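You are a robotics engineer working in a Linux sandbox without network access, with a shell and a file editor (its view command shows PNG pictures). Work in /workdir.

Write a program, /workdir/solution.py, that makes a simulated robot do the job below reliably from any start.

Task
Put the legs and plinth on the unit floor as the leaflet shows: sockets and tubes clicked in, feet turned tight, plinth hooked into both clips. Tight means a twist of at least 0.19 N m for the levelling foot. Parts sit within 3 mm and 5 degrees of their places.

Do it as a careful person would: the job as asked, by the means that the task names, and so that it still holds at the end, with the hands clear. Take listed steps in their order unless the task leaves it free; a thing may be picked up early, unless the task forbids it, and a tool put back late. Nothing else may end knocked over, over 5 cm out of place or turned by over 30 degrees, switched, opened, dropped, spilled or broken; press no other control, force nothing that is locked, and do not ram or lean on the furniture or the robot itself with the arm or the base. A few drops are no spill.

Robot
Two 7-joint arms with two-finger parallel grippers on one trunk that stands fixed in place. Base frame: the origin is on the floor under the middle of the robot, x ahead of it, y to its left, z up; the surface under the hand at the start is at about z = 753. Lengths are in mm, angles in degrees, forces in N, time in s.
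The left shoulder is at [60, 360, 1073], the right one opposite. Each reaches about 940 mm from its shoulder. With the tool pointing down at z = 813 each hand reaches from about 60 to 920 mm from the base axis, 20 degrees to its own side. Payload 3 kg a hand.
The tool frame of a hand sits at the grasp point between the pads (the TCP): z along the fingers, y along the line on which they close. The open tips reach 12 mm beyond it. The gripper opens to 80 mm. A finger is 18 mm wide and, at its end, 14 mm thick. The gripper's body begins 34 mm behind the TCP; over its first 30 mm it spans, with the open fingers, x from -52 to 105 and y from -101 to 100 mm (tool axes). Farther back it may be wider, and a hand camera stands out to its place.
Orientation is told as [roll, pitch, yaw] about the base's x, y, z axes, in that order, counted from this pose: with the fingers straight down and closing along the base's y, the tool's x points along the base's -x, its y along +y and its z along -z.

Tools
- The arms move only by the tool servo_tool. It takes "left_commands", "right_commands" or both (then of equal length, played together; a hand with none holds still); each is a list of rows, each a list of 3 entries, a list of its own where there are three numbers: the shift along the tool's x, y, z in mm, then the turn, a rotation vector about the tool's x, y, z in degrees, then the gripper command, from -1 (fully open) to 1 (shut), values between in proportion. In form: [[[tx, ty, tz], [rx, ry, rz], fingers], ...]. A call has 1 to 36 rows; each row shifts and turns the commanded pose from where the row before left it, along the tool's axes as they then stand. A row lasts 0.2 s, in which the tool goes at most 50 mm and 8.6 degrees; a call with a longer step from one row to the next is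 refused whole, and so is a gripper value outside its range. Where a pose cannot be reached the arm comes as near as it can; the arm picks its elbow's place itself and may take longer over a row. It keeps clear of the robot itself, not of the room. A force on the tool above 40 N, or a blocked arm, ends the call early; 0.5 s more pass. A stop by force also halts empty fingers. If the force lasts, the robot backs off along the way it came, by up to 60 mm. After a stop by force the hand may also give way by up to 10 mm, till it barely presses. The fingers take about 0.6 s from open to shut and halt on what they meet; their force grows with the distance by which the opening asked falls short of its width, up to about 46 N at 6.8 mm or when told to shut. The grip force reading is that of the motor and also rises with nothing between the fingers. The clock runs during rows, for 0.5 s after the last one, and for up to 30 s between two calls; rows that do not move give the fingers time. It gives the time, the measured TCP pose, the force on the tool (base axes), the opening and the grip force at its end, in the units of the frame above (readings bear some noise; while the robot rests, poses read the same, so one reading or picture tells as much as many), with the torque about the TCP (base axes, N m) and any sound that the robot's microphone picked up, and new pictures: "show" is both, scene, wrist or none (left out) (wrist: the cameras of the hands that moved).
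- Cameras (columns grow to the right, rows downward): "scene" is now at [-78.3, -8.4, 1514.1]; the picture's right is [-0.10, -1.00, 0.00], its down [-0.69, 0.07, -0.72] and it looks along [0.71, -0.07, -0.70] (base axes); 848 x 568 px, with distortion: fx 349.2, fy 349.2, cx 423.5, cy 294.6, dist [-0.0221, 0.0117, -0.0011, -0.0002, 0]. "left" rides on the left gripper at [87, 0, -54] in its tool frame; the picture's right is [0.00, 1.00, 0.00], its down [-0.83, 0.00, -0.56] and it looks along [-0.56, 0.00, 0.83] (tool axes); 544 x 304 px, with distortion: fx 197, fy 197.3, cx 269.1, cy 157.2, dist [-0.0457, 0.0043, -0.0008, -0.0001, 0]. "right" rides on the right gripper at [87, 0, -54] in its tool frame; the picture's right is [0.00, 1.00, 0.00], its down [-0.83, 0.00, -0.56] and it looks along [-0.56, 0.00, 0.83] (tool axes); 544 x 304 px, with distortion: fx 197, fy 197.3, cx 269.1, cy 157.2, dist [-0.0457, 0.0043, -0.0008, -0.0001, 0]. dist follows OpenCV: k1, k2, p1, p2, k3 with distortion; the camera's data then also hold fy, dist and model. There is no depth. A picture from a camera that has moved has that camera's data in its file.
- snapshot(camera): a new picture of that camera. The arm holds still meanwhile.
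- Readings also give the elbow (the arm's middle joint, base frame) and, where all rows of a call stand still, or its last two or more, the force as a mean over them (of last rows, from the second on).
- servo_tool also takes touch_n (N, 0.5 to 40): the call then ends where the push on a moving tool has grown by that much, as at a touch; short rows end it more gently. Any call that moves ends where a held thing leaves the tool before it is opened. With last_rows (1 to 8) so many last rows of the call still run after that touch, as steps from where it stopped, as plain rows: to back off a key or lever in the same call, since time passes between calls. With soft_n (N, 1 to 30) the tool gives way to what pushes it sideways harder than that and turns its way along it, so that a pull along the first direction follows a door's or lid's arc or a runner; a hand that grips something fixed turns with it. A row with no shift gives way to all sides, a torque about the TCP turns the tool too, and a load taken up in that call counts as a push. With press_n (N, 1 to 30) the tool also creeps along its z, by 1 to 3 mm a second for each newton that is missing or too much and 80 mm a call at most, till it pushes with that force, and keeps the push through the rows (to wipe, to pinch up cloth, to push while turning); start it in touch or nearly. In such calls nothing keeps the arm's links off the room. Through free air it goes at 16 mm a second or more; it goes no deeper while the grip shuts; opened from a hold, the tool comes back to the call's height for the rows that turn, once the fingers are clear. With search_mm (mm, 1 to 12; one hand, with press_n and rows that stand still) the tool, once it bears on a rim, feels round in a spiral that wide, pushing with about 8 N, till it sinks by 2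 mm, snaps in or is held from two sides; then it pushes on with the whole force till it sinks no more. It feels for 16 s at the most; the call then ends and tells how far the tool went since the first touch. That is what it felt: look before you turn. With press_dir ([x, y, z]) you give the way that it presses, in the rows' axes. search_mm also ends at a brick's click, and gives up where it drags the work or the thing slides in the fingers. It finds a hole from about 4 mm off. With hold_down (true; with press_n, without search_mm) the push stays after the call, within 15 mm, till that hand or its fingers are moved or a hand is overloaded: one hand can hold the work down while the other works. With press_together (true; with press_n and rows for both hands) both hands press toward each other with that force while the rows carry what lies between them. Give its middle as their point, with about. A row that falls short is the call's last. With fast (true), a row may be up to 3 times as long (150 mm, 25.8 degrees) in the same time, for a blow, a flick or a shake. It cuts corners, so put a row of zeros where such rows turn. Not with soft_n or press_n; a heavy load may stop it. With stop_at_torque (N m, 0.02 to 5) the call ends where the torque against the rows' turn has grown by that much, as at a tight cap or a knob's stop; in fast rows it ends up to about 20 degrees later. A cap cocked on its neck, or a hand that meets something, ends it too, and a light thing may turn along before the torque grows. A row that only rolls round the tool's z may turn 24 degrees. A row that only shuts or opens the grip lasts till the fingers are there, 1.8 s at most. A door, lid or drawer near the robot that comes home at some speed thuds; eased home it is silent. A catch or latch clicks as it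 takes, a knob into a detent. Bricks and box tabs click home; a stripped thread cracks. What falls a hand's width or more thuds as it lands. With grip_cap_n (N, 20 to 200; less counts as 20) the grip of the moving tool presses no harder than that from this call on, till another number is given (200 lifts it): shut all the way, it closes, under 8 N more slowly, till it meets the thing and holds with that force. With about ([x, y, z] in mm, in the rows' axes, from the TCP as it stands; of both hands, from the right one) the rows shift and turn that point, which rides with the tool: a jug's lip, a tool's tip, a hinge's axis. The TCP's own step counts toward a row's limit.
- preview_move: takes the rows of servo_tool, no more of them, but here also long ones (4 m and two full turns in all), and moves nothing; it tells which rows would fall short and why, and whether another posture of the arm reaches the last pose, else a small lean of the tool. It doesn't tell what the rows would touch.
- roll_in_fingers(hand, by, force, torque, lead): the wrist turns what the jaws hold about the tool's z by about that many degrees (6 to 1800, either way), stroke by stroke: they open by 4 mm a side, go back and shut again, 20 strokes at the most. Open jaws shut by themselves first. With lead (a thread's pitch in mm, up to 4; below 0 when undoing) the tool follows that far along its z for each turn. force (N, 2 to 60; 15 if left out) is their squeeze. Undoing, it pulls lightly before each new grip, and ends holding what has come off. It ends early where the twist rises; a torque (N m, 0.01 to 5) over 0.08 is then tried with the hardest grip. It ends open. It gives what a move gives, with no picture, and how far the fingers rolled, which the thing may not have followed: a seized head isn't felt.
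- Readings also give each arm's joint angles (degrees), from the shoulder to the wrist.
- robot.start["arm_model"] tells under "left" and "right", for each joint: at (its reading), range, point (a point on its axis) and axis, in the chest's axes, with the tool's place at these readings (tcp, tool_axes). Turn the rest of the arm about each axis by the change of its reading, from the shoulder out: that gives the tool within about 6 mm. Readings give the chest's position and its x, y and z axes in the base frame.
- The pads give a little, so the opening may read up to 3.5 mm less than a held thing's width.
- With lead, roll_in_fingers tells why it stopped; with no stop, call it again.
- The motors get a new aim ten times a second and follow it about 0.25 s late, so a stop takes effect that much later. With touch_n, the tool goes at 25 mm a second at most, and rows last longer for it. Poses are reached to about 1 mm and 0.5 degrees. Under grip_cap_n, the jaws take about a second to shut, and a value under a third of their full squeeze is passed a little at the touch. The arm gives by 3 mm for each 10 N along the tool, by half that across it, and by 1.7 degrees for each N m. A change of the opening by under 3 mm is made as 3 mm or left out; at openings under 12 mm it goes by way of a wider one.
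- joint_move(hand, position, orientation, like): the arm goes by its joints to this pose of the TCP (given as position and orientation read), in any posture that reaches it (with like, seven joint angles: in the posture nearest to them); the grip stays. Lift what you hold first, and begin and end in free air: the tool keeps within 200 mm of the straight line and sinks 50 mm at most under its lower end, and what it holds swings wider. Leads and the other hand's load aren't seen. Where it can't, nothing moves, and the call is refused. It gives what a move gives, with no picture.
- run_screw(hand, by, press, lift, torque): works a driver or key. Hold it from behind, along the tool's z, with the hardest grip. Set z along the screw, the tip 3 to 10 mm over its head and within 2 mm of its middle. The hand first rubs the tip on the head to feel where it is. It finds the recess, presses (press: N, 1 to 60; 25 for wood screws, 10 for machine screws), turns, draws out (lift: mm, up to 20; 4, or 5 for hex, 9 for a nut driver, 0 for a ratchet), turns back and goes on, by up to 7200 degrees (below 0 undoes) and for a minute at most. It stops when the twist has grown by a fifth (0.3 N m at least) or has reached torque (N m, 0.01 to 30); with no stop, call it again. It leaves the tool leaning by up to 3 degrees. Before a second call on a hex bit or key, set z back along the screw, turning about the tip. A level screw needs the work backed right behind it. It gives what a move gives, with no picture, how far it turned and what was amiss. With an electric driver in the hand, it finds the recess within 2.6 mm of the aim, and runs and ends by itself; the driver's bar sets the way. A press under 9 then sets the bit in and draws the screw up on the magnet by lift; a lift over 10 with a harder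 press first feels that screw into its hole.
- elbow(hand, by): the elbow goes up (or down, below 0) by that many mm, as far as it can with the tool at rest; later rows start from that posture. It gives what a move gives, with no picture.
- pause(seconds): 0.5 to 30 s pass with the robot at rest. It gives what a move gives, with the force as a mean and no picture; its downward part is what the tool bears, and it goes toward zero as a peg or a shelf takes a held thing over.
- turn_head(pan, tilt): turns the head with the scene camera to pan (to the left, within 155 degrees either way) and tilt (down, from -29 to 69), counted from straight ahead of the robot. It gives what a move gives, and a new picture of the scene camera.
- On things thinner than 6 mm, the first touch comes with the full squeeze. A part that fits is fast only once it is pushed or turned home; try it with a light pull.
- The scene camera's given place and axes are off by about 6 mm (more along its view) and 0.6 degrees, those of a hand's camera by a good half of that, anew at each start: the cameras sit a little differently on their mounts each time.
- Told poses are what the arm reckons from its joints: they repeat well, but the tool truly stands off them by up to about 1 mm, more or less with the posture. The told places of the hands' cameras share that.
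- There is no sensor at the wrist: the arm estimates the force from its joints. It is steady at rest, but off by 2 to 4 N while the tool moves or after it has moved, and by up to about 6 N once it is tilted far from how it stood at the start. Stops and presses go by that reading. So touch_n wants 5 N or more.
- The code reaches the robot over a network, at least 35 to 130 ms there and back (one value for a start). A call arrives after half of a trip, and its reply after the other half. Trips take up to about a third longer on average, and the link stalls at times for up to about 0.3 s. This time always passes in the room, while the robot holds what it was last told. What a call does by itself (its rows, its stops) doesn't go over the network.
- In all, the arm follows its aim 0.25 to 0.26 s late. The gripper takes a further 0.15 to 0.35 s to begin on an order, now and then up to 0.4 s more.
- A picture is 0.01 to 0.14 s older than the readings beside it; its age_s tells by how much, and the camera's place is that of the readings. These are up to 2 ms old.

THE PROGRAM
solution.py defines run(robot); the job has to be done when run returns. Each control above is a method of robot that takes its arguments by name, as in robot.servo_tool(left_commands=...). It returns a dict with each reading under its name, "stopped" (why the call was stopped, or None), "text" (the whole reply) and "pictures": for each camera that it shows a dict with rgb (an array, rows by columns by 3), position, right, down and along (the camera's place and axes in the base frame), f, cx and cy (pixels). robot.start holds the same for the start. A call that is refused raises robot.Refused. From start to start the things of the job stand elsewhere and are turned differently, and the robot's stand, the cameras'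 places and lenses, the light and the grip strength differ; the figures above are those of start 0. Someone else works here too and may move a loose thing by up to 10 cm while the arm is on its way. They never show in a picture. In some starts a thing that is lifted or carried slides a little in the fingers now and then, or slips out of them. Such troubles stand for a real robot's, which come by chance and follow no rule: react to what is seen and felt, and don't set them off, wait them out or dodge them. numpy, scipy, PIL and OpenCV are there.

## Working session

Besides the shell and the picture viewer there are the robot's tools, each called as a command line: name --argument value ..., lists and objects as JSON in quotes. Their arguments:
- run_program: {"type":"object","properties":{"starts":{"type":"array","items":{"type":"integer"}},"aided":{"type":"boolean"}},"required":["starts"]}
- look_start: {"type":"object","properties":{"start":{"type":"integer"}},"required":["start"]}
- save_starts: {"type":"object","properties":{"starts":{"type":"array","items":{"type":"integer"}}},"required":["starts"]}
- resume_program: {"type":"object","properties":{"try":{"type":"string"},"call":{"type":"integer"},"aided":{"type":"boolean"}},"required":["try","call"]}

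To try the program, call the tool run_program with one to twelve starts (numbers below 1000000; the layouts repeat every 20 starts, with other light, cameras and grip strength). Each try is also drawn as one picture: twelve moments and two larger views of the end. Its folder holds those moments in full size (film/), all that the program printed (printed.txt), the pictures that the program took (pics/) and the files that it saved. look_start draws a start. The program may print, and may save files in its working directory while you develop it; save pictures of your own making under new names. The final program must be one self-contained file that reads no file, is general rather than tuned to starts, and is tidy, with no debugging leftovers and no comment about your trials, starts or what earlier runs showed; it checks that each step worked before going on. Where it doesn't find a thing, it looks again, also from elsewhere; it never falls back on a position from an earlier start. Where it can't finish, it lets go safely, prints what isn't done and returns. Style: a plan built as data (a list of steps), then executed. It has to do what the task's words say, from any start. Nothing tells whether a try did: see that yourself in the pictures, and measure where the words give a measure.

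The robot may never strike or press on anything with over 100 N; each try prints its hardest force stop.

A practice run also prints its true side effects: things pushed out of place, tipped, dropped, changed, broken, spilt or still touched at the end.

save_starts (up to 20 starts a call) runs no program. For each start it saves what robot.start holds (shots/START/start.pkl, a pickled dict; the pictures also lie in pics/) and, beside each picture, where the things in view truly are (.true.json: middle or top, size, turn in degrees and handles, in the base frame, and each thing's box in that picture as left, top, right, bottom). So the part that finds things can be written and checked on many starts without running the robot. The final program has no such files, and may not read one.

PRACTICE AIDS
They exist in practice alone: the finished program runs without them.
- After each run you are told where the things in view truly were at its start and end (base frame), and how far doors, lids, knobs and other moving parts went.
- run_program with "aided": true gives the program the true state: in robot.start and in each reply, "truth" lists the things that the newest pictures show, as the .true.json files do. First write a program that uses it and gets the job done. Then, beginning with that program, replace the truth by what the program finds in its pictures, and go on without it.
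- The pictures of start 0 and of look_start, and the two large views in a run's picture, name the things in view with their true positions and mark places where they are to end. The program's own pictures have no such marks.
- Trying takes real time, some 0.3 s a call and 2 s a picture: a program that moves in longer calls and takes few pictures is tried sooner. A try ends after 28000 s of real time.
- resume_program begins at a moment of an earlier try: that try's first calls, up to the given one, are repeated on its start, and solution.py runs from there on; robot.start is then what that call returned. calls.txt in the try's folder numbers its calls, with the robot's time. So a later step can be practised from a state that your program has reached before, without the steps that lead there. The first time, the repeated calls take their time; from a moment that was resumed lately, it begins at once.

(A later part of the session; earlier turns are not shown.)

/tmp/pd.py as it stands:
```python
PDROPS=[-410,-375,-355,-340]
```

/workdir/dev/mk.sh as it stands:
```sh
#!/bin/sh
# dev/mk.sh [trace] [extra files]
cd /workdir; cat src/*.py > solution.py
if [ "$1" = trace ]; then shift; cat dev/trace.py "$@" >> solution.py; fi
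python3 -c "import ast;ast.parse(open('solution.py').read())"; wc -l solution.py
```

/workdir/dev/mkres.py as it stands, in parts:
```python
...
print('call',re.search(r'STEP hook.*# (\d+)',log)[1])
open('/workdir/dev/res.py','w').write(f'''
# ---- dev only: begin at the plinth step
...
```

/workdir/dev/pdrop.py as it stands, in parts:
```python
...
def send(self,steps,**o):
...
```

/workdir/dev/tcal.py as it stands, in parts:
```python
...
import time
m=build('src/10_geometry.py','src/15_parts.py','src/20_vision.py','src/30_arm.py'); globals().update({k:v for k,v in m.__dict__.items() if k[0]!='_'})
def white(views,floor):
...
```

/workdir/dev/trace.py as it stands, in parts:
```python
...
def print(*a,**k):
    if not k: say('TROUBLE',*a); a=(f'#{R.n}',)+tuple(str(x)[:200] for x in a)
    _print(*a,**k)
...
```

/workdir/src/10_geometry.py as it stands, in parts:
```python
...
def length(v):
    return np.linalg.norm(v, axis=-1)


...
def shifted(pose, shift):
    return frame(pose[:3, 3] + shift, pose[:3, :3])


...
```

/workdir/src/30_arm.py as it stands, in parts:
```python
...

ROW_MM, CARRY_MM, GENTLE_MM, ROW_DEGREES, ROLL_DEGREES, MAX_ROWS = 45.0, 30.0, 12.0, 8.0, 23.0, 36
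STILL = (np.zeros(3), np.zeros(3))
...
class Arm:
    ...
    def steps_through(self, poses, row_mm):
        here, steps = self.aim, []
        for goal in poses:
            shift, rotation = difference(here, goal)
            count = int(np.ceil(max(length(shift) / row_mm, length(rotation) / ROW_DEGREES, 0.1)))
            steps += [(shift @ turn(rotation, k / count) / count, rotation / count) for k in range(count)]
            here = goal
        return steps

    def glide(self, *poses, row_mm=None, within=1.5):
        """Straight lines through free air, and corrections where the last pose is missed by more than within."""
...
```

resume_program --try "030_start33" --call 714 --aided true

```text
start 33: the program crashed; ended at 1221 s after 45 calls; force stops 0; side effects: none; picture: runs/038_start33/film.png
truly, at the start (base frame, mm): plinth clip middle [648.0, -383.0, 766.0], turned -69.0 degrees; plinth clip middle [818.0, -384.0, 766.0], turned -105.0 degrees; plinth board middle [725.0, -451.0, 807.0], turned -180.0 degrees; leg socket middle [600.0, 202.0, 765.0], turned -90.0 degrees; leg tube middle [600.0, -300.0, 785.0], turned -90.0 degrees; levelling foot middle [600.0, 292.0, 769.0], turned -90.0 degrees; leg socket middle [685.0, 202.0, 765.0], turned -90.0 degrees; leg tube middle [685.0, -300.0, 785.0], turned -90.0 degrees; levelling foot middle [685.0, 292.0, 769.0], turned -90.0 degrees; leg socket middle [770.0, 202.0, 765.0], turned -90.0 degrees; leg tube middle [770.0, -300.0, 785.0], turned -90.0 degrees; levelling foot middle [770.0, 292.0, 769.0], turned -90.0 degrees; leg socket middle [855.0, 202.0, 765.0], turned -90.0 degrees; leg tube middle [855.0, -300.0, 785.0], turned -90.0 degrees; levelling foot middle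 [855.0, 292.0, 769.0], turned -90.0 degrees
truly, at the end (base frame, mm): plinth clip middle [804.0, 38.0, 809.0], turned -90.0 degrees; plinth clip middle [804.0, -158.0, 808.0], turned -89.0 degrees; plinth board middle [746.0, -418.0, 786.0], turned -179.0 degrees; leg socket middle [792.0, -158.0, 765.0], turned -140.0 degrees; leg tube middle [792.0, -158.0, 801.0], turned -95.0 degrees; levelling foot middle [792.0, -158.0, 835.0], turned -138.0 degrees; leg socket middle [620.0, -158.0, 765.0], turned -134.0 degrees; leg tube middle [620.0, -158.0, 801.0], turned -95.0 degrees; levelling foot middle [620.0, -158.0, 835.0], turned -137.0 degrees; leg socket middle [620.0, 38.0, 765.0], turned -117.0 degrees; leg tube middle [620.0, 38.0, 802.0], turned -80.0 degrees; levelling foot middle [620.0, 37.0, 835.0], turned -120.0 degrees; leg socket middle [792.0, 38.0, 765.0], turned -131.0 degrees; leg tube middle [792.0, 38.0, 802.0], turned -78.0 degrees; levelling foot middle [791.0, 38.0, 835.0], turned -133.0 degrees
#12 after drop ([728.0, -413.0, 807.0], 0, -178.0)
#13 Trying to hook the plinth into both clips: the plinth slipped out of the right hand.
#45 after drop ([746.0, -418.0, 786.0], 77, -179.0)
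Traceback (most recent call last):
  File "solution.py", line 1772, in run
    _run3(W())
    ~~~~~^^^^^
  File "solution.py", line 1749, in run
    try: _run(R)
         ~~~~^^^
  File "solution.py", line 1665, in run
    if not attempt(cell, step):
           ~~~~~~~^^^^^^^^^^^^
  File "solution.py", line 1737, in attempt
    say('STEP',step.text,'#',R.n); ok=_attempt(cell,step)
                                      ~~~~~~~~^^^^^^^^^^^
  File "solution.py", line 1655, in attempt
    step.action(cell, *step.arguments)
    ~~~~~~~~~~~^^^^^^^^^^^^^^^^^^^^^^^
  File "solution.py", line 1601, in hook_plinth
    lower_plinth(cell)
    ~~~~~~~~~~~~^^^^^^
  File "solution.py", line 1571, in lower_plinth
    arm = bring_plinth(cell, seat)
  File "solution.py", line 1559, in bring_plinth
    arm.travel_gently(shifted(pose, Z * PLINTH_HOVER) @ arm.grip.pose)
    ~~~~~~~~~~~~~~~~~^^^^^^^^^^^^^^^^^^^^^^^^^^^^^^^^^^^^^^^^^^^^^^^^^
  File "solution.py", line 840, in travel_gently
    self.glide(goal, row_mm=GENTLE_MM)
    ~~~~~~~~~~^^^^^^^^^^^^^^^^^^^^^^^^
  File "solution.py", line 814, in glide
    stopped = self.send(steps[first:first + MAX_ROWS])
  File "solution.py", line 1792, in send
    if t and t[0]['tilt']>50: raise RuntimeError('toppled')
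                              ^^^^^^^^^^^^^^^^^^^^^^^^^^^^^
RuntimeError: toppled
```

```bash
cd /workdir && python3 - <<'E'
import sys; sys.path.insert(0,'/workdir/dev'); from ed import *
sub('src/30_arm.py',("= 45.0, 30.0, 12.0, 8.0, 23.0, 36","= 45.0, 30.0, 8.0, 8.0, 23.0, 36"),
("length(rotation) / ROW_DEGREES, 0.1)))","length(rotation) / min(ROW_DEGREES, row_mm / 4), 0.1)))"))
E
echo "PDROPS=[-375,-350,-335]" > /tmp/pd.py; dev/mk.sh trace dev/res.py /tmp/pd.py dev/pdrop.py
```

```text
1795 solution.py
```

resume_program --try "030_start33" --call 714 --aided true

```text
start 33: the program crashed; ended at 1310 s after 102 calls; force stops 0; side effects: none; picture: runs/039_start33/film.png
truly, at the start (base frame, mm): plinth clip middle [648.0, -383.0, 766.0], turned -69.0 degrees; plinth clip middle [818.0, -384.0, 766.0], turned -105.0 degrees; plinth board middle [725.0, -451.0, 807.0], turned -180.0 degrees; leg socket middle [600.0, 202.0, 765.0], turned -90.0 degrees; leg tube middle [600.0, -300.0, 785.0], turned -90.0 degrees; levelling foot middle [600.0, 292.0, 769.0], turned -90.0 degrees; leg socket middle [685.0, 202.0, 765.0], turned -90.0 degrees; leg tube middle [685.0, -300.0, 785.0], turned -90.0 degrees; levelling foot middle [685.0, 292.0, 769.0], turned -90.0 degrees; leg socket middle [770.0, 202.0, 765.0], turned -90.0 degrees; leg tube middle [770.0, -300.0, 785.0], turned -90.0 degrees; levelling foot middle [770.0, 292.0, 769.0], turned -90.0 degrees; leg socket middle [855.0, 202.0, 765.0], turned -90.0 degrees; leg tube middle [855.0, -300.0, 785.0], turned -90.0 degrees; levelling foot middle [855.0, 292.0, 769.0], turned -90.0 degrees
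truly, at the end (base frame, mm): plinth clip middle [804.0, 38.0, 809.0], turned -90.0 degrees; plinth clip middle [804.0, -158.0, 808.0], turned -89.0 degrees; plinth board middle [752.0, -298.0, 768.0], turned -142.0 degrees; leg socket middle [792.0, -158.0, 765.0], turned -140.0 degrees; leg tube middle [792.0, -158.0, 801.0], turned -96.0 degrees; levelling foot middle [792.0, -158.0, 835.0], turned -138.0 degrees; leg socket middle [620.0, -158.0, 765.0], turned -134.0 degrees; leg tube middle [620.0, -158.0, 801.0], turned -95.0 degrees; levelling foot middle [620.0, -158.0, 835.0], turned -137.0 degrees; leg socket middle [620.0, 38.0, 765.0], turned -117.0 degrees; leg tube middle [620.0, 38.0, 802.0], turned -80.0 degrees; levelling foot middle [620.0, 37.0, 835.0], turned -120.0 degrees; leg socket middle [792.0, 38.0, 765.0], turned -131.0 degrees; leg tube middle [792.0, 38.0, 802.0], turned -78.0 degrees; levelling foot middle [791.0, 38.0, 835.0], turned -133.0 degrees; leaflet middle [1047.0, -71.0, 873.0], turned -89.0 degrees
#13 after drop ([741.0, -373.0, 807.0], 0, -173.0)
#14 Trying to hook the plinth into both clips: the plinth slipped out of the right hand.
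#42 Trying to hook the plinth into both clips: the plinth slipped out of the right hand.
#73 after drop ([775.0, -342.0, 807.0], 0, -149.0)
#74 Trying to hook the plinth into both clips: the plinth slipped out of the right hand.
#102 after drop ([752.0, -298.0, 768.0], 87, -142.0)
Traceback (most recent call last):
  File "solution.py", line 1772, in run
    _run3(W())
    ~~~~~^^^^^
  File "solution.py", line 1749, in run
    try: _run(R)
         ~~~~^^^
  File "solution.py", line 1665, in run
    if not attempt(cell, step):
           ~~~~~~~^^^^^^^^^^^^
  File "solution.py", line 1737, in attempt
    say('STEP',step.text,'#',R.n); ok=_attempt(cell,step)
                                      ~~~~~~~~^^^^^^^^^^^
  File "solution.py", line 1655, in attempt
    step.action(cell, *step.arguments)
    ~~~~~~~~~~~^^^^^^^^^^^^^^^^^^^^^^^
  File "solution.py", line 1601, in hook_plinth
    lower_plinth(cell)
    ~~~~~~~~~~~~^^^^^^
  File "solution.py", line 1571, in lower_plinth
    arm = bring_plinth(cell, seat)
  File "solution.py", line 1559, in bring_plinth
    arm.travel_gently(shifted(pose, Z * PLINTH_HOVER) @ arm.grip.pose)
    ~~~~~~~~~~~~~~~~~^^^^^^^^^^^^^^^^^^^^^^^^^^^^^^^^^^^^^^^^^^^^^^^^^
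  File "solution.py", line 840, in travel_gently
    self.glide(goal, row_mm=GENTLE_MM)
    ~~~~~~~~~~^^^^^^^^^^^^^^^^^^^^^^^^
  File "solution.py", line 814, in glide
    stopped = self.send(steps[first:first + MAX_ROWS])
  File "solution.py", line 1792, in send
    if t and t[0]['tilt']>50: raise RuntimeError('toppled')
                              ^^^^^^^^^^^^^^^^^^^^^^^^^^^^^
RuntimeError: toppled
```

```bash
cd /workdir && grep -v "picture" runs/039_start33/log.txt | cut -c1-240 | sed -n '12,100p'
```

```text
  #8 1170.9 r1  p=[664.4,-460.6,851.9] o=[0.2,-29.9,0.2] F=[-1.6,-1.6,-0.1] Mz=0.24 op=16.0 q467=[130.6,-7.6,-31.5] 
  #9 1172.1 r3  p=[664.0,-460.9,888.2] o=[0.2,-29.8,0.1] F=[0.2,-2.4,-3.2] Mz=0.16 op=16.0 q467=[131.8,-3.1,-30.3] 
  #10 1174.7 r10  p=[664.0,-390.8,877.5] o=[0.2,-30.0,0.0] F=[-1.4,-2.7,-1.7] Mz=0.15 op=16.0 q467=[133.1,-6.3,-23.6] 
  #11 1176.8 r7  p=[692.9,-389.8,878.5] o=[0.1,-29.9,14.0] F=[-1.6,-1.8,-0.6] Mz=0.17 op=30.0 q467=[127.1,-0.8,-35.4] 
DROPPED plinth row 3 of 36 at [692.9, -389.8, 878.5]
AFTER DROP ([741.0, -373.0, 807.0], 0, -173.0)
TROUBLE after drop ([741.0, -373.0, 807.0], 0, -173.0)
  #14 1181.0 r3  p=[692.6,-389.9,878.3] o=[0.1,-29.9,13.9] F=[-2.0,-2.3,-0.6] Mz=0.14 op=0.0 q467=[127.2,-0.8,-35.4] 
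TROUBLE Trying to hook the plinth into both clips: the plinth slipped out of the right hand.
  #15 1182.2 l1  p=[599.7,660.2,1023.3] o=[0.1,-0.3,29.0] F=[-2.1,-0.3,1.2] Mz=0.22 op=80.0 q467=[107.0,58.6,-3.6] 
  #16 1183.3 r1  p=[692.6,-389.9,878.3] o=[0.1,-29.9,13.9] F=[-2.0,-2.2,-0.6] Mz=0.13 op=16.0 q467=[127.2,-0.8,-35.4] 
  #17 1185.3 r7  p=[692.2,-390.3,923.3] o=[0.1,-29.9,13.9] F=[-1.1,-2.0,0.9] Mz=0.17 op=16.0 q467=[127.9,4.5,-34.2] 
  #19 1189.3 r17  p=[700.0,-333.9,972.4] o=[9.6,-3.6,-71.0] F=[-1.5,-2.8,-0.5] Mz=0.08 op=16.0 q467=[113.6,38.8,73.2] 
  #22 1192.7 r13  p=[677.4,-366.0,968.7] o=[0.1,-10.3,-0.6] F=[0.3,-0.2,0.8] Mz=0.06 op=16.0 q467=[119.0,36.5,1.5] 
  #25 1196.0 r13  p=[699.4,-399.3,972.4] o=[-9.6,-3.5,69.7] F=[0.4,-0.4,0.4] Mz=0.15 op=16.0 q467=[113.5,39.1,-69.3] 
    FIND ['plinth'] 1 7.3s
        plinth [742.3, -372.7, 807.3] tilt 0 yaw -82.7 ERR [1.3, 0.3, 0.3] ttilt 0 tyaw -83.0 q 0.75 g 758
  #28 1205.0 r5  p=[725.8,-364.3,926.0] o=[-8.7,-5.2,59.3] F=[-0.4,-1.9,-0.2] Mz=0.19 op=16.0 q467=[108.7,36.0,-53.9] 
  #31 1209.5 r19  p=[725.5,-380.5,925.9] o=[8.9,-5.1,-61.8] F=[-0.2,-1.0,-0.6] Mz=0.01 op=16.0 q467=[108.8,35.7,55.0] 
    FIND ['plinth'] 1 0.3s
        plinth [743.0, -372.9, 807.3] tilt 0 yaw -82.7 ERR [2.0, 0.1, 0.3] ttilt 0 tyaw -83.0 q 0.68 g 758
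    PINS OFF None
    MOVE fit 0.0s ('right', 'plinth [743.0, -372.9, 807.3] tilt 0 yaw -82.7 ERR [2.0, 0.1, 0.3] ttilt 0 tyaw -83.0', [0.0, -62.0, 94.0], 'pitch', 30, 'twists', [-14, -83], 'spare', [267, 3])
  #34 1211.1 r1  p=[725.5,-380.6,926.0] o=[8.8,-5.1,-61.8] F=[-0.2,-1.1,-0.5] Mz=0.02 op=28.0 q467=[108.8,35.7,54.9] 
  #35 1214.3 r13  p=[681.9,-388.9,888.1] o=[-0.2,-30.3,7.3] F=[-1.5,-2.2,1.9] Mz=0.13 op=28.0 q467=[130.6,-3.4,-20.3] 
    PRIOR take plinth [743.0, -372.9, 807.3] tilt 0 yaw -82.7 ERR [2.0, 0.1, 0.3] ttilt 0 tyaw -83.0
    MATCH measure plinth [743.0, -372.8, 807.3] tilt 0 yaw -82.8 ERR [2.0, 0.2, 0.3] ttilt 0 tyaw -83.0 q 0.54
  #37 1215.4 r2  p=[682.2,-388.9,879.7] o=[-0.2,-30.3,7.3] F=[-0.7,-1.7,1.5] Mz=0.12 op=28.0 q467=[130.3,-4.3,-20.4] 
  #38 1216.4 r2  p=[683.0,-389.4,880.9] o=[0.4,-29.9,6.9] F=[-0.8,-1.5,1.8] Mz=0.05 op=28.0 q467=[129.9,-3.2,-20.5] 
  #39 1217.3 r2  p=[682.1,-389.1,879.7] o=[-0.1,-29.8,7.2] F=[-0.2,-2.5,2.5] Mz=0.18 op=28.0 q467=[130.1,-3.5,-20.2] 
  #40 1219.3 r7 {'touch_n': 12} p=[682.3,-388.9,852.4] o=[-0.2,-30.3,7.3] F=[1.2,-2.6,0.7] Mz=0.28 op=28.0 q467=[129.4,-7.3,-20.5] 
  #41 1220.5 r1  p=[682.3,-388.8,852.5] o=[-0.2,-30.3,7.3] F=[1.2,-2.3,0.8] Mz=0.28 op=16.0 q467=[129.4,-7.3,-20.5] 
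  #42 1221.6 r3  p=[683.0,-388.2,889.1] o=[-0.2,-30.2,7.3] F=[-0.9,-2.7,1.4] Mz=0.23 op=0.0 q467=[130.3,-3.1,-19.8] ['stopped in row 3 (right hand): the held thing left the tool; the commanded pose is now the measured one']
TROUBLE Trying to hook the plinth into both clips: the plinth slipped out of the right hand.
  #43 1222.4 l1  p=[599.6,660.3,1023.5] o=[0.1,-0.3,29.0] F=[-3.0,-0.2,-0.9] Mz=0.05 op=80.0 q467=[107.0,58.6,-3.6] 
  #44 1223.6 r1  p=[683.1,-388.4,888.8] o=[-0.2,-30.2,7.3] F=[-0.8,-2.8,1.4] Mz=0.23 op=16.0 q467=[130.4,-3.1,-19.9] 
  #45 1225.5 r7  p=[682.6,-387.9,934.4] o=[-0.2,-30.2,7.3] F=[-1.6,-2.0,1.3] Mz=0.09 op=16.0 q467=[131.0,2.6,-19.3] 
  #47 1229.4 r15  p=[694.5,-338.2,972.8] o=[9.4,-3.4,-71.6] F=[0.6,-2.3,0.4] Mz=0.15 op=16.0 q467=[114.6,38.9,73.2] 
  #50 1232.7 r13  p=[671.3,-370.6,969.8] o=[0.2,-10.1,-1.0] F=[-1.1,-1.1,-0.1] Mz=0.27 op=16.0 q467=[120.2,36.5,1.1] 
  #53 1236.0 r13  p=[693.9,-404.1,972.7] o=[-9.2,-3.4,69.5] F=[-0.8,-0.4,0.8] Mz=0.1 op=16.0 q467=[114.4,39.2,-70.2] 
    FIND ['plinth'] 1 7.2s
        plinth [737.6, -373.6, 807.3] tilt 0 yaw -83.8 ERR [0.6, 0.4, 0.3] ttilt 0 tyaw -84.0 q 0.77 g 758
  #56 1244.9 r5  p=[722.3,-364.5,926.1] o=[-8.7,-5.0,59.2] F=[-0.5,-3.0,1.3] Mz=0.23 op=16.0 q467=[109.5,35.8,-54.1] 
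  #59 1249.4 r19  p=[722.1,-381.4,926.3] o=[8.5,-5.0,-61.7] F=[0.8,-2.9,1.2] Mz=0.07 op=16.0 q467=[109.3,36.1,54.7] 
    FIND ['plinth'] 1 0.3s
        plinth [738.3, -373.7, 807.3] tilt 0 yaw -83.8 ERR [1.3, 0.3, 0.3] ttilt 0 tyaw -84.0 q 0.67 g 758
    PINS OFF None
    MOVE fit 0.0s ('right', 'plinth [738.3, -373.7, 807.3] tilt 0 yaw -83.8 ERR [1.3, 0.3, 0.3] ttilt 0 tyaw -84.0', [0.0, -62.0, 94.0], 'pitch', 30, 'twists', [-13, -83], 'spare', [272, 3])
  #62 1251.0 r1  p=[722.1,-381.4,926.4] o=[8.5,-5.0,-61.6] F=[0.8,-2.9,1.2] Mz=0.06 op=28.0 q467=[109.3,36.1,54.6] 
  #63 1254.2 r13  p=[677.9,-389.4,888.9] o=[-0.3,-30.0,6.3] F=[-0.2,-1.4,0.6] Mz=0.16 op=28.0 q467=[131.3,-3.3,-19.2] 
    PRIOR take plinth [738.3, -373.7, 807.3] tilt 0 yaw -83.8 ERR [1.3, 0.3, 0.3] ttilt 0 tyaw -84.0
    MATCH measure plinth [738.1, -373.6, 807.3] tilt 0 yaw -83.8 ERR [1.1, 0.4, 0.3] ttilt 0 tyaw -84.0 q 0.53
  #65 1255.3 r2  p=[678.0,-388.3,880.7] o=[-0.3,-30.0,6.3] F=[-1.0,-2.3,-0.1] Mz=0.03 op=28.0 q467=[131.1,-4.3,-19.2] 
  #66 1256.3 r2  p=[676.9,-389.1,879.8] o=[0.3,-30.0,6.0] F=[-0.7,-2.5,0.3] Mz=0.04 op=28.0 q467=[131.3,-4.4,-19.6] 
  #67 1257.2 r2  p=[678.0,-389.0,880.9] o=[0.3,-30.0,6.0] F=[-0.8,-2.8,0.2] Mz=0.11 op=28.0 q467=[131.1,-4.2,-19.5] 
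  #68 1259.2 r7 {'touch_n': 12} p=[677.1,-388.6,852.4] o=[-0.3,-30.0,6.3] F=[0.6,-2.0,2.3] Mz=0.22 op=28.0 q467=[130.4,-7.6,-19.5] 
  #69 1260.4 r1  p=[677.2,-388.6,852.4] o=[-0.2,-30.0,6.3] F=[0.7,-2.2,2.5] Mz=0.23 op=16.0 q467=[130.4,-7.6,-19.5] 
  #70 1261.6 r3  p=[676.6,-388.3,887.8] o=[-0.2,-29.6,6.3] F=[-0.6,-2.3,-4.2] Mz=0.1 op=16.0 q467=[131.5,-3.0,-18.8] 
  #71 1265.2 r15  p=[739.5,-387.8,884.4] o=[-0.5,-29.9,36.4] F=[0.3,-0.1,-1.0] Mz=0.05 op=30.0 q467=[114.3,13.7,-47.5] 
DROPPED plinth row 11 of 36 at [739.5, -387.8, 884.4]
AFTER DROP ([775.0, -342.0, 807.0], 0, -149.0)
TROUBLE after drop ([775.0, -342.0, 807.0], 0, -149.0)
  #74 1269.4 r3  p=[739.4,-387.9,884.4] o=[-0.5,-29.9,36.3] F=[0.3,-0.2,-0.8] Mz=0.06 op=0.0 q467=[114.4,13.6,-47.5] 
TROUBLE Trying to hook the plinth into both clips: the plinth slipped out of the right hand.
  #75 1270.5 r1  p=[739.4,-387.9,884.4] o=[-0.5,-29.9,36.3] F=[0.2,-0.3,-0.9] Mz=0.06 op=16.0 q467=[114.4,13.6,-47.5] 
  #76 1272.5 r7  p=[739.2,-388.4,929.6] o=[-0.5,-29.9,36.3] F=[-1.7,-0.6,0.6] Mz=-0.19 op=16.0 q467=[114.7,18.1,-47.3] 
  #78 1277.1 r20  p=[734.4,-313.5,973.3] o=[9.5,-3.2,-69.2] F=[0.6,-1.9,0.7] Mz=0.13 op=16.0 q467=[104.7,42.4,76.4] 
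  #81 1280.4 r13  p=[711.9,-347.5,969.7] o=[0.1,-9.9,1.1] F=[-1.4,-3.2,1.6] Mz=0.18 op=16.0 q467=[110.5,40.5,7.0] 
  #84 1283.8 r13  p=[735.7,-379.9,972.9] o=[-9.1,-3.5,71.4] F=[0.4,-2.2,-0.8] Mz=0.12 op=16.0 q467=[104.1,44.1,-62.1] 
    FIND ['plinth'] 1 4.0s
        plinth [776.3, -342.0, 807.3] tilt 0 yaw -59.2 ERR [1.3, 0.0, 0.3] ttilt 0 tyaw -59.0 q 0.73 g 758
  #87 1289.4 r5  p=[760.2,-334.7,925.6] o=[-8.5,-4.8,62.1] F=[-0.7,-1.1,0.9] Mz=0.06 op=16.0 q467=[98.9,42.0,-46.2] 
  #90 1293.9 r19  p=[760.5,-351.7,926.0] o=[8.7,-4.9,-59.1] F=[0.0,-3.1,-0.6] Mz=0.0 op=16.0 q467=[99.7,39.5,61.1] 
    FIND ['plinth'] 1 0.2s
        plinth [776.2, -342.2, 807.3] tilt 0 yaw -59.2 ERR [1.2, -0.2, 0.3] ttilt 0 tyaw -59.0 q 0.69 g 758
    PINS OFF None
    MOVE fit 0.0s ('right', 'plinth [776.2, -342.2, 807.3] tilt 0 yaw -59.2 ERR [1.2, -0.2, 0.3] ttilt 0 tyaw -59.0', [0.0, -62.0, 94.0], 'pitch', 30, 'twists', [-44, -83], 'spare', [212, 3])
  #93 1295.3 r1  p=[760.5,-351.4,926.0] o=[8.7,-4.9,-59.0] F=[-0.1,-3.1,-0.6] Mz=0.0 op=28.0 q467=[99.7,39.5,61.1] 
  #94 1299.3 r17  p=[727.7,-381.8,887.4] o=[0.2,-29.9,30.6] F=[-0.5,-3.1,-0.5] Mz=0.21 op=28.0 q467=[118.1,10.1,-39.2] 
    PRIOR take plinth [776.2, -342.2, 807.3] tilt 0 yaw -59.2 ERR [1.2, -0.2, 0.3] ttilt 0 tyaw -59.0
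    MATCH measure plinth [776.5, -342.5, 807.3] tilt 0 yaw -59.5 ERR [1.5, -0.5, 0.3] ttilt 0 tyaw -59.0 q 0.42
  #96 1300.4 r2  p=[727.6,-381.5,880.3] o=[0.2,-29.9,30.6] F=[-0.2,-2.9,1.0] Mz=0.18 op=28.0 q467=[118.0,9.4,-39.2] 
  #97 1302.3 r7 {'touch_n': 12} p=[727.1,-380.6,852.5] o=[0.2,-29.9,30.2] F=[0.9,-1.8,0.9] Mz=0.17 op=28.0 q467=[117.4,6.4,-38.9] 
  #98 1303.5 r1  p=[727.1,-380.7,852.6] o=[0.2,-29.9,30.2] F=[0.8,-1.5,1.2] Mz=0.17 op=16.0 q467=[117.4,6.5,-38.9] 
  #99 1304.7 r3  p=[726.9,-381.5,888.5] o=[0.2,-29.5,30.2] F=[-0.3,-2.2,-3.4] Mz=0.29 op=16.0 q467=[118.2,10.3,-38.4] 
  #100 1307.1 r9  p=[765.2,-382.6,885.9] o=[0.0,-30.0,48.5] F=[-1.1,-0.5,-1.2] Mz=0.2 op=30.0 q467=[104.7,24.7,-55.8] 
DROPPED plinth row 5 of 31 at [765.2, -382.6, 885.9]
AFTER DROP ([752.0, -298.0, 768.0], 87, -142.0)
TROUBLE after drop ([752.0, -298.0, 768.0], 87, -142.0)
```

```bash
cd /workdir && cat > dev/sab2.py <<'E'

# ---- dev only: spoil the first hookings, to practise the recovery
SAB=list(SABS)
_error_of=error_of
def error_of(cell,views,corners):
    e=_error_of(cell,views,corners)
    if SAB and len(corners)==1 and SAB[0] in('x','y','xin'):
        m=SAB.pop(0); print('SABOTAGE',m); return e+{'x':(4,-11,0),'y':(0,11,0),'xin':(-7,5,0)}[m]
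    return e
_lower=lower
def lower(cell,arm,corner,rise=0.0):
    if corner=='front' and SAB and SAB[0]=='drop' and not SAB[1:]:
        SAB.pop(0); print('SABOTAGE drop'); arm.glide(shifted(arm.aim,(3,14,0)))
        rows=arm.rows([STILL]*3); key=list(rows)[0]
        for r in rows[key]: r[2]=0.3
        cell.reading=arm.robot.servo_tool(**rows); arm.send([STILL]*5)
    return _lower(cell,arm,corner,rise)
E
echo "SABS=['y','xin','x','none']" > /tmp/pd.py; dev/mk.sh trace dev/res.py /tmp/pd.py dev/sab2.py
```

```text
1790 solution.py
```

resume_program --try "030_start33" --call 714 --aided true

```text
start 33: the program ran to its end; ended at 1678 s after 306 calls; force stops 0; side effects: none; picture: runs/040_start33/film.png
truly, at the start (base frame, mm): plinth clip middle [648.0, -383.0, 766.0], turned -69.0 degrees; plinth clip middle [818.0, -384.0, 766.0], turned -105.0 degrees; plinth board middle [725.0, -451.0, 807.0], turned -180.0 degrees; leg socket middle [600.0, 202.0, 765.0], turned -90.0 degrees; leg tube middle [600.0, -300.0, 785.0], turned -90.0 degrees; levelling foot middle [600.0, 292.0, 769.0], turned -90.0 degrees; leg socket middle [685.0, 202.0, 765.0], turned -90.0 degrees; leg tube middle [685.0, -300.0, 785.0], turned -90.0 degrees; levelling foot middle [685.0, 292.0, 769.0], turned -90.0 degrees; leg socket middle [770.0, 202.0, 765.0], turned -90.0 degrees; leg tube middle [770.0, -300.0, 785.0], turned -90.0 degrees; levelling foot middle [770.0, 292.0, 769.0], turned -90.0 degrees; leg socket middle [855.0, 202.0, 765.0], turned -90.0 degrees; leg tube middle [855.0, -300.0, 785.0], turned -90.0 degrees; levelling foot middle [855.0, 292.0, 769.0], turned -90.0 degrees
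truly, at the end (base frame, mm): plinth clip middle [804.0, 38.0, 808.0], turned -89.0 degrees; plinth clip middle [804.0, -158.0, 809.0], turned -90.0 degrees; plinth board middle [868.0, -87.0, 777.0], turned -90.0 degrees; leg socket middle [792.0, -158.0, 765.0], turned -135.0 degrees; leg tube middle [792.0, -158.0, 801.0], turned -90.0 degrees; levelling foot middle [792.0, -159.0, 835.0], turned -133.0 degrees; leg socket middle [620.0, -158.0, 765.0], turned -134.0 degrees; leg tube middle [620.0, -158.0, 801.0], turned -95.0 degrees; levelling foot middle [620.0, -158.0, 835.0], turned -137.0 degrees; leg socket middle [620.0, 38.0, 765.0], turned -117.0 degrees; leg tube middle [620.0, 38.0, 802.0], turned -80.0 degrees; levelling foot middle [620.0, 37.0, 835.0], turned -120.0 degrees; leg socket middle [792.0, 38.0, 765.0], turned -131.0 degrees; leg tube middle [792.0, 38.0, 801.0], turned -77.0 degrees; levelling foot middle [792.0, 38.0, 835.0], turned -133.0 degrees
#27 SABOTAGE y
#104 SABOTAGE xin
#111 Trying to hook the plinth into both clips: the plinth's pins did not go into the eyes.
#205 Trying to hook the plinth into both clips: the plinth slipped out of the right hand.
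#246 SABOTAGE x
#260 Trying to hook the plinth into both clips: the plinth had to be drawn clear.
#283 Trying to hook the plinth into both clips: the plinth had to be drawn clear.
#301 Trying to hook the plinth into both clips: there is no way to take a plinth to its place.
#302 Trying to hook the plinth into both clips: there is no way to take a plinth to its place.
#303 Trying to hook the plinth into both clips: there is no way to take a plinth to its place.
#304 Trying to hook the plinth into both clips: there is no way to take a plinth to its place.
#306 Not done: hook the plinth into both clips.
```

```bash
cd /workdir && grep -v "picture" runs/040_start33/log.txt | grep -v "^  #[0-9]* [0-9.]* [lr][0-9][0-9] " | cut -c1-250 | awk '/SABOTAGE y/{p=1} p' | grep -n "" | sed -n '1,40p'; echo ...; grep -v "picture" runs/040_start33/log.txt | cut -c1-250 | awk '/SABOTAGE x$/{p=1} p' | head -70
```

```text
1:TROUBLE SABOTAGE y
2:  #29 1216.8 l2  p=[600.7,659.3,1022.3] o=[-0.1,-0.1,29.0] F=[-2.3,-1.8,-0.7] Mz=0.15 op=72.4 q467=[106.9,58.6,-1.6] 
3:  #30 1218.1 r4  p=[850.8,-109.5,870.1] o=[-0.1,-30.1,90.0] F=[0.9,-2.1,-2.7] Mz=0.21 op=16.0 q467=[36.0,66.2,-79.8] 
4:  #31 1220.1 r7 {'press_n': 8} p=[850.9,-110.1,852.0] o=[-0.1,-30.5,89.5] F=[-0.4,-0.9,4.0] Mz=0.29 op=16.0 q467=[35.1,65.0,-80.3] 
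5:  #32 1222.1 r7 {'press_n': 8} p=[850.9,-110.1,852.0] o=[0.0,-30.5,89.5] F=[-0.7,-0.8,4.0] Mz=0.31 op=16.0 q467=[34.9,65.1,-80.3] 
6:  #33 1223.7 r1  p=[850.8,-110.1,852.1] o=[-0.1,-30.5,89.5] F=[-0.2,-2.0,-1.2] Mz=0.28 op=28.0 q467=[35.8,64.7,-80.3] 
7:  #34 1224.6 r2  p=[850.7,-109.5,883.2] o=[0.0,-30.5,89.5] F=[-1.5,-2.9,-1.6] Mz=0.09 op=28.0 q467=[38.6,65.6,-79.1] 
8:  #35 1225.6 r2  p=[850.9,-109.6,887.3] o=[0.0,-30.5,89.5] F=[-0.5,-1.7,-0.3] Mz=0.08 op=28.0 q467=[38.6,65.8,-78.9] 
9:    PINS OFF None
10:    MOVE fit 0.0s ('right', 'plinth [843.3, -49.0, 807.5] tilt 0 yaw -0.3 ERR [-2.7, 38.0, -25.5] ttilt 0 tyaw 0.0', [0.0, -62.0, 94.0], 'pitch', 30, 'twists', [-82, -83], 'spare', [1, 3])
11:  #37 1226.9 r2  p=[851.8,-110.5,888.1] o=[0.0,-30.0,90.0] F=[-1.0,-2.5,0.1] Mz=0.06 op=28.0 q467=[35.2,67.9,-79.3] 
12:    PRIOR take plinth [843.3, -49.0, 807.5] tilt 0 yaw -0.3 ERR [0.3, 0.0, 0.5] ttilt 0 tyaw -1.0
13:    MATCH measure plinth [843.7, -49.2, 807.5] tilt 0 yaw -0.6 ERR [0.7, -0.2, 0.5] ttilt 0 tyaw -1.0 q 0.54
14:  #39 1228.0 r2  p=[851.6,-111.4,879.8] o=[0.0,-30.0,89.5] F=[-0.2,-1.1,0.4] Mz=0.23 op=28.0 q467=[37.3,66.1,-79.2] 
15:  #40 1230.0 r7 {'touch_n': 12} p=[851.7,-111.6,852.5] o=[-0.1,-30.0,89.5] F=[-0.1,-1.5,0.5] Mz=0.2 op=28.0 q467=[34.5,65.5,-80.3] 
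16:  #41 1231.1 r1  p=[851.7,-111.6,852.5] o=[-0.1,-30.0,89.5] F=[-0.4,-1.5,0.6] Mz=0.21 op=16.0 q467=[34.5,65.4,-80.3] 
17:  #42 1232.3 r3  p=[851.8,-111.3,887.5] o=[0.0,-29.7,89.5] F=[-0.3,-0.6,-3.9] Mz=0.29 op=16.0 q467=[36.9,66.9,-78.8] 
18:  #44 1238.5 r2  p=[664.4,-390.3,862.7] o=[-0.4,-30.0,0.3] F=[-0.8,-1.6,-2.3] Mz=0.1 op=16.0 q467=[133.3,-8.4,5.7] 
19:  #45 1239.9 r4 {'touch_n': 7} p=[665.1,-389.9,852.6] o=[-0.4,-30.3,0.3] F=[-1.9,-3.3,-2.5] Mz=0.24 op=16.0 q467=[132.9,-9.9,5.7] ['stopped in row 4 (right hand): the force on the tool changed by as much as was asked; the commanded pose now l']
20:  #46 1241.1 r1  p=[665.1,-389.9,852.8] o=[-0.4,-30.3,0.3] F=[-2.1,-3.2,0.3] Mz=0.23 op=28.0 q467=[132.9,-9.9,5.7] 
21:  #47 1242.1 r2  p=[664.7,-389.8,888.4] o=[-0.4,-30.3,0.3] F=[-2.0,-2.2,-0.4] Mz=0.06 op=28.0 q467=[134.1,-5.7,5.6] 
22:  #49 1246.4 l1  p=[600.5,659.8,1022.2] o=[-0.1,-0.1,29.0] F=[-1.8,-0.7,1.1] Mz=0.17 op=72.4 q467=[106.8,58.6,-1.7] 
23:  #51 1254.3 l6  p=[791.7,38.2,859.0] o=[-0.1,-0.2,-23.7] F=[-3.0,0.1,-0.8] Mz=0.18 op=72.4 q467=[44.6,69.2,3.1] 
24:  #52 1256.5 l8  p=[791.9,38.2,859.1] o=[-0.2,0.2,179.6] F=[-2.3,-0.8,0.0] Mz=0.04 op=72.4 q467=[43.1,71.8,-148.6] 
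25:    MATCH see_eye clip [804.0, 37.9, 808.3] tilt 0 yaw -0.9 ERR [-0.0, -0.1, -0.7] ttilt 0 tyaw -1.0 q 0.75
26:  #54 1257.6 l2  p=[791.9,38.1,859.3] o=[-0.2,0.2,179.8] F=[-2.4,-0.8,0.0] Mz=0.04 op=72.4 q467=[43.1,71.9,-148.5] 
27:  #55 1258.6 l2  p=[791.9,38.0,859.3] o=[-0.2,0.2,179.8] F=[-2.4,-0.8,0.0] Mz=0.04 op=72.4 q467=[43.1,71.9,-148.5] 
28:  #56 1260.3 l1  p=[792.0,38.0,859.3] o=[-0.1,0.2,179.7] F=[-2.3,-0.7,0.2] Mz=0.04 op=53.6 q467=[43.1,71.8,-148.5] 
29:  #57 1261.5 l1  p=[792.0,38.0,859.3] o=[-0.1,0.2,179.8] F=[-2.3,-0.7,0.1] Mz=0.04 op=71.6 q467=[43.1,71.8,-148.5] 
30:  #58 1263.0 l5  p=[792.1,37.1,859.2] o=[0.0,0.0,-89.8] F=[-2.9,0.2,-0.7] Mz=0.17 op=71.6 q467=[42.8,70.7,-61.3] 
31:  #59 1264.0 l2  p=[792.2,37.4,859.3] o=[0.0,0.0,-90.0] F=[-3.0,0.1,-0.6] Mz=0.16 op=71.6 q467=[42.8,70.7,-61.5] 
32:  #60 1265.7 l1  p=[792.2,37.4,859.2] o=[0.0,0.0,-90.0] F=[-3.1,0.1,-0.6] Mz=0.18 op=53.6 q467=[42.9,70.7,-61.5] 
33:  #61 1266.9 l1  p=[792.2,37.4,859.2] o=[0.0,0.0,-90.0] F=[-3.0,0.0,-0.7] Mz=0.17 op=71.6 q467=[42.9,70.7,-61.5] 
34:  #62 1268.0 l2  p=[791.5,38.0,894.5] o=[0.0,0.0,-90.0] F=[-5.3,-0.3,-1.2] Mz=0.12 op=71.6 q467=[43.0,73.5,-61.6] 
35:    PRIOR leave_plumb foot [792.2, 38.2, 835.3] tilt 0 yaw -30.4 ERR [0.2, 1.2, 0.3] ttilt 0
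36:    MATCH measure foot [792.4, 37.9, 833.8] tilt 0 yaw -30.4 ERR [0.4, 0.9, -1.2] ttilt 0 q 0.80
37:  #65 1275.9 r1  p=[600.3,-660.3,1022.6] o=[0.0,-0.1,-28.9] F=[-0.9,-2.5,1.9] Mz=-0.02 op=71.6 q467=[106.8,58.6,0.7] 
38:  #67 1283.0 r6  p=[792.1,-157.4,858.7] o=[-0.1,0.1,15.5] F=[-2.8,-2.1,0.4] Mz=0.1 op=71.6 q467=[68.3,59.7,7.6] 
39:  #68 1285.5 r9  p=[792.5,-157.9,858.6] o=[0.2,0.1,-178.9] F=[-1.3,-1.1,2.2] Mz=-0.05 op=71.6 q467=[66.8,65.9,-148.1] 
40:    MATCH see_eye clip [804.9, -159.1, 808.3] tilt 0 yaw -1.3 ERR [0.9, -1.1, 0.3] ttilt 0 tyaw -1.0 q 0.72
...
TROUBLE SABOTAGE x
  #247 1585.6 l28  p=[599.8,660.8,1022.2] o=[0.0,0.1,29.1] F=[-1.2,-1.4,-1.0] Mz=0.11 op=80.0 q467=[106.8,58.8,0.3] 
  #248 1586.8 r3  p=[854.3,-131.6,869.3] o=[0.1,-30.5,90.0] F=[0.0,-1.4,-3.8] Mz=0.17 op=16.0 q467=[34.5,69.6,-76.4] 
  #249 1587.7 r2  p=[854.8,-131.7,870.5] o=[0.1,-30.5,90.0] F=[-0.3,-1.5,-4.8] Mz=0.08 op=16.0 q467=[33.5,70.1,-76.6] 
  #250 1588.7 r2  p=[854.9,-132.0,870.5] o=[0.1,-30.5,90.0] F=[-0.4,-1.5,-4.8] Mz=0.08 op=16.0 q467=[33.5,70.1,-76.6] 
  #251 1590.7 r7 {'press_n': 8} p=[854.7,-132.5,852.8] o=[-0.2,-30.6,89.9] F=[0.2,-2.6,4.7] Mz=0.34 op=16.0 q467=[33.6,68.5,-77.2] 
  #252 1592.6 r7 {'press_n': 8} p=[854.7,-132.5,852.8] o=[-0.1,-30.6,89.9] F=[0.2,-2.0,4.6] Mz=0.31 op=16.0 q467=[33.4,68.6,-77.2] 
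  #253 1594.2 r1  p=[854.7,-132.8,852.9] o=[-0.1,-30.6,89.9] F=[0.4,-2.0,-0.6] Mz=0.19 op=28.0 q467=[34.1,68.3,-77.1] 
  #254 1595.2 r2  p=[854.4,-131.8,883.1] o=[-0.1,-30.6,89.9] F=[0.3,-3.1,-0.7] Mz=0.23 op=28.0 q467=[37.2,69.1,-75.5] 
  #255 1596.2 r2  p=[854.5,-132.3,889.1] o=[-0.1,-30.6,89.9] F=[-0.3,-3.7,-0.5] Mz=0.21 op=28.0 q467=[37.2,69.5,-75.4] 
    PINS OFF None
    MOVE None 0.0s None
    MOVE None 0.0s None
  #257 1597.5 r1  p=[854.6,-132.5,889.1] o=[-0.1,-30.6,89.9] F=[-0.3,-3.6,-0.5] Mz=0.21 op=0.0 q467=[37.2,69.5,-75.4] 
  #258 1600.9 r14  p=[846.4,-70.8,884.9] o=[-0.1,-15.0,19.8] F=[-0.8,-2.9,0.4] Mz=0.2 op=0.0 q467=[52.1,54.8,13.8] 
  #259 1602.7 r9 {'touch_n': 7} p=[847.1,-71.4,870.1] o=[-0.2,-15.2,19.8] F=[-0.2,-2.5,0.8] Mz=0.25 op=0.0 q467=[51.7,53.5,13.8] ['stopped in row 6 (right hand): the force on the tool changed by as much as was asked; the commanded pose now l']
  #260 1604.3 r5 {'press_n': 7} p=[819.2,-100.2,863.0] o=[-0.2,-15.2,19.8] F=[-0.7,-3.4,1.9] Mz=0.23 op=0.0 q467=[70.3,45.4,17.4] 
TROUBLE Trying to hook the plinth into both clips: the plinth had to be drawn clear.
  #261 1605.0 l1  p=[599.6,660.0,1022.1] o=[0.0,0.1,29.0] F=[-2.5,-1.5,-0.9] Mz=0.17 op=80.0 q467=[106.9,58.7,0.3] 
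  #262 1606.2 r1  p=[819.0,-99.8,863.0] o=[-0.2,-15.2,19.8] F=[-0.8,-3.3,1.9] Mz=0.23 op=16.0 q467=[70.2,45.5,17.3] 
  #263 1608.2 r7  p=[818.6,-99.0,908.2] o=[-0.2,-15.2,19.8] F=[-0.6,-2.6,0.5] Mz=0.14 op=16.0 q467=[70.7,48.9,16.3] 
  #265 1611.6 r14  p=[788.8,-57.0,973.0] o=[9.4,-3.3,-49.9] F=[-0.9,-1.0,-0.4] Mz=0.14 op=16.0 q467=[67.7,59.2,82.9] 
  #268 1614.9 r13  p=[778.7,-96.0,969.9] o=[0.2,-9.9,20.4] F=[-1.1,-2.4,1.2] Mz=0.04 op=16.0 q467=[76.6,57.5,15.5] 
  #271 1618.2 r13  p=[811.9,-118.8,972.5] o=[-9.1,-3.4,90.7] F=[-0.2,-3.0,0.7] Mz=0.1 op=16.0 q467=[65.8,64.6,-55.7] 
    FIND ['plinth'] 1 4.1s
        plinth [818.6, -89.3, 805.1] tilt 2 yaw -0.1 ERR [-25.4, -1.3, 3.1] ttilt 27 tyaw 0.0 q 0.65 g 758
  #274 1624.1 r5  p=[800.6,-86.6,923.9] o=[-8.5,-5.0,80.1] F=[0.6,-2.8,1.6] Mz=0.07 op=16.0 q467=[68.0,59.8,-41.1] 
  #277 1628.6 r19  p=[806.4,-102.7,923.7] o=[8.7,-4.8,-40.5] F=[0.7,-2.6,0.3] Mz=0.08 op=16.0 q467=[69.4,54.7,71.1] 
    FIND ['plinth'] 1 2.6s
        plinth [818.6, -79.1, 806.4] tilt 1 yaw 0.0 ERR [-25.4, 8.9, 4.4] ttilt 27 tyaw 0.0 q 0.60 g 758
    PINS OFF None
    MOVE None 0.0s None
    MOVE None 0.0s None
  #280 1632.4 r1  p=[806.5,-102.7,923.7] o=[8.7,-4.8,-40.4] F=[0.7,-2.5,0.2] Mz=0.08 op=0.0 q467=[69.3,54.7,71.0] 
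  #281 1635.2 r11  p=[818.8,-78.5,882.5] o=[0.1,-14.8,20.5] F=[-1.3,-2.3,1.6] Mz=0.01 op=0.0 q467=[67.1,48.9,16.9] 
  #282 1637.2 r8 {'touch_n': 7} p=[818.5,-78.6,861.1] o=[0.0,-15.2,20.5] F=[-0.9,-1.2,0.3] Mz=0.16 op=0.0 q467=[67.2,46.6,17.4] ['stopped in row 7 (right hand): the force on the tool changed by as much as was asked; the commanded pose now l']
  #283 1639.0 r6 {'press_n': 7} p=[818.4,-116.5,845.9] o=[0.1,-14.7,20.6] F=[0.2,1.8,2.3] Mz=0.0 op=0.0 q467=[71.5,43.9,15.3] 
TROUBLE Trying to hook the plinth into both clips: the plinth had to be drawn clear.
  #284 1640.5 r1  p=[818.6,-115.0,847.4] o=[0.0,-14.7,20.7] F=[0.0,0.0,3.1] Mz=0.02 op=15.6 q467=[71.2,44.2,15.3] 
  #285 1642.5 r7  p=[818.3,-118.6,889.4] o=[0.1,-14.6,20.5] F=[-1.0,-2.0,0.4] Mz=0.0 op=16.0 q467=[72.7,47.0,14.3] 
  #286 1643.5 r2  p=[818.5,-115.0,892.1] o=[0.1,-14.6,20.5] F=[-1.7,-1.7,1.3] Mz=-0.09 op=16.0 q467=[72.1,47.4,14.4] 
  #288 1646.9 r14  p=[760.3,-64.9,973.1] o=[9.7,-3.7,-50.1] F=[-0.8,-2.1,-1.6] Mz=0.15 op=16.0 q467=[79.7,53.8,84.6] 
  #291 1650.2 r13  p=[750.3,-104.5,969.2] o=[0.0,-10.2,20.5] F=[-0.1,-3.4,1.1] Mz=0.25 op=16.0 q467=[87.0,52.8,16.8] 
  #294 1653.5 r13  p=[782.9,-127.8,972.7] o=[-9.4,-3.5,90.7] F=[-1.7,-1.2,0.8] Mz=0.04 op=16.0 q467=[78.1,60.2,-52.5] 
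    FIND ['plinth'] 1 4.5s
        plinth [869.1, -87.2, 777.5] tilt 40 yaw -0.3 ERR [1.1, -0.2, 0.5] ttilt 41 tyaw 0.0 q 0.62 g 740
  #297 1660.0 r6  p=[822.9,-94.2,887.6] o=[-22.0,-12.4,80.9] F=[-0.7,-1.1,-0.4] Mz=0.05 op=16.0 q467=[77.4,35.3,-32.3] 
  #300 1664.9 r21  p=[829.5,-86.8,947.7] o=[8.7,-5.1,-41.8] F=[-1.8,-2.2,0.6] Mz=0.18 op=16.0 q467=[55.1,62.2,70.2] 
    FIND ['plinth'] 1 0.1s
        plinth [870.0, -86.9, 776.4] tilt 41 yaw -0.3 ERR [2.0, 0.1, -0.6] ttilt 41 tyaw 0.0 q 0.72 g 740
    PINS OFF None
    MOVE None 0.1s None
    MOVE None 0.1s None
TROUBLE Trying to hook the plinth into both clips: there is no way to take a plinth to its place.
  #302 1667.0 r1  p=[829.6,-86.9,947.9] o=[8.7,-5.1,-41.7] F=[-1.8,-2.3,0.6] Mz=0.18 op=32.0 q467=[55.1,62.2,70.1] 
    PINS OFF None
    MOVE None 0.1s None
    MOVE None 0.1s None
TROUBLE Trying to hook the plinth into both clips: there is no way to take a plinth to its place.
  #303 1668.8 r1  p=[829.6,-87.0,947.9] o=[8.7,-5.1,-41.7] F=[-1.9,-2.3,0.6] Mz=0.17 op=48.0 q467=[55.1,62.2,70.1] 
    PINS OFF None
    MOVE None 0.1s None
    MOVE None 0.1s None
TROUBLE Trying to hook the plinth into both clips: there is no way to take a plinth to its place.
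  #304 1670.7 r1  p=[829.6,-87.0,947.9] o=[8.7,-5.1,-41.7] F=[-1.9,-2.2,0.6] Mz=0.18 op=64.0 q467=[55.1,62.2,70.1] 
    PINS OFF None
    MOVE None 0.1s None
    MOVE None 0.1s None
TROUBLE Trying to hook the plinth into both clips: there is no way to take a plinth to its place.
STEP back off # 304
```

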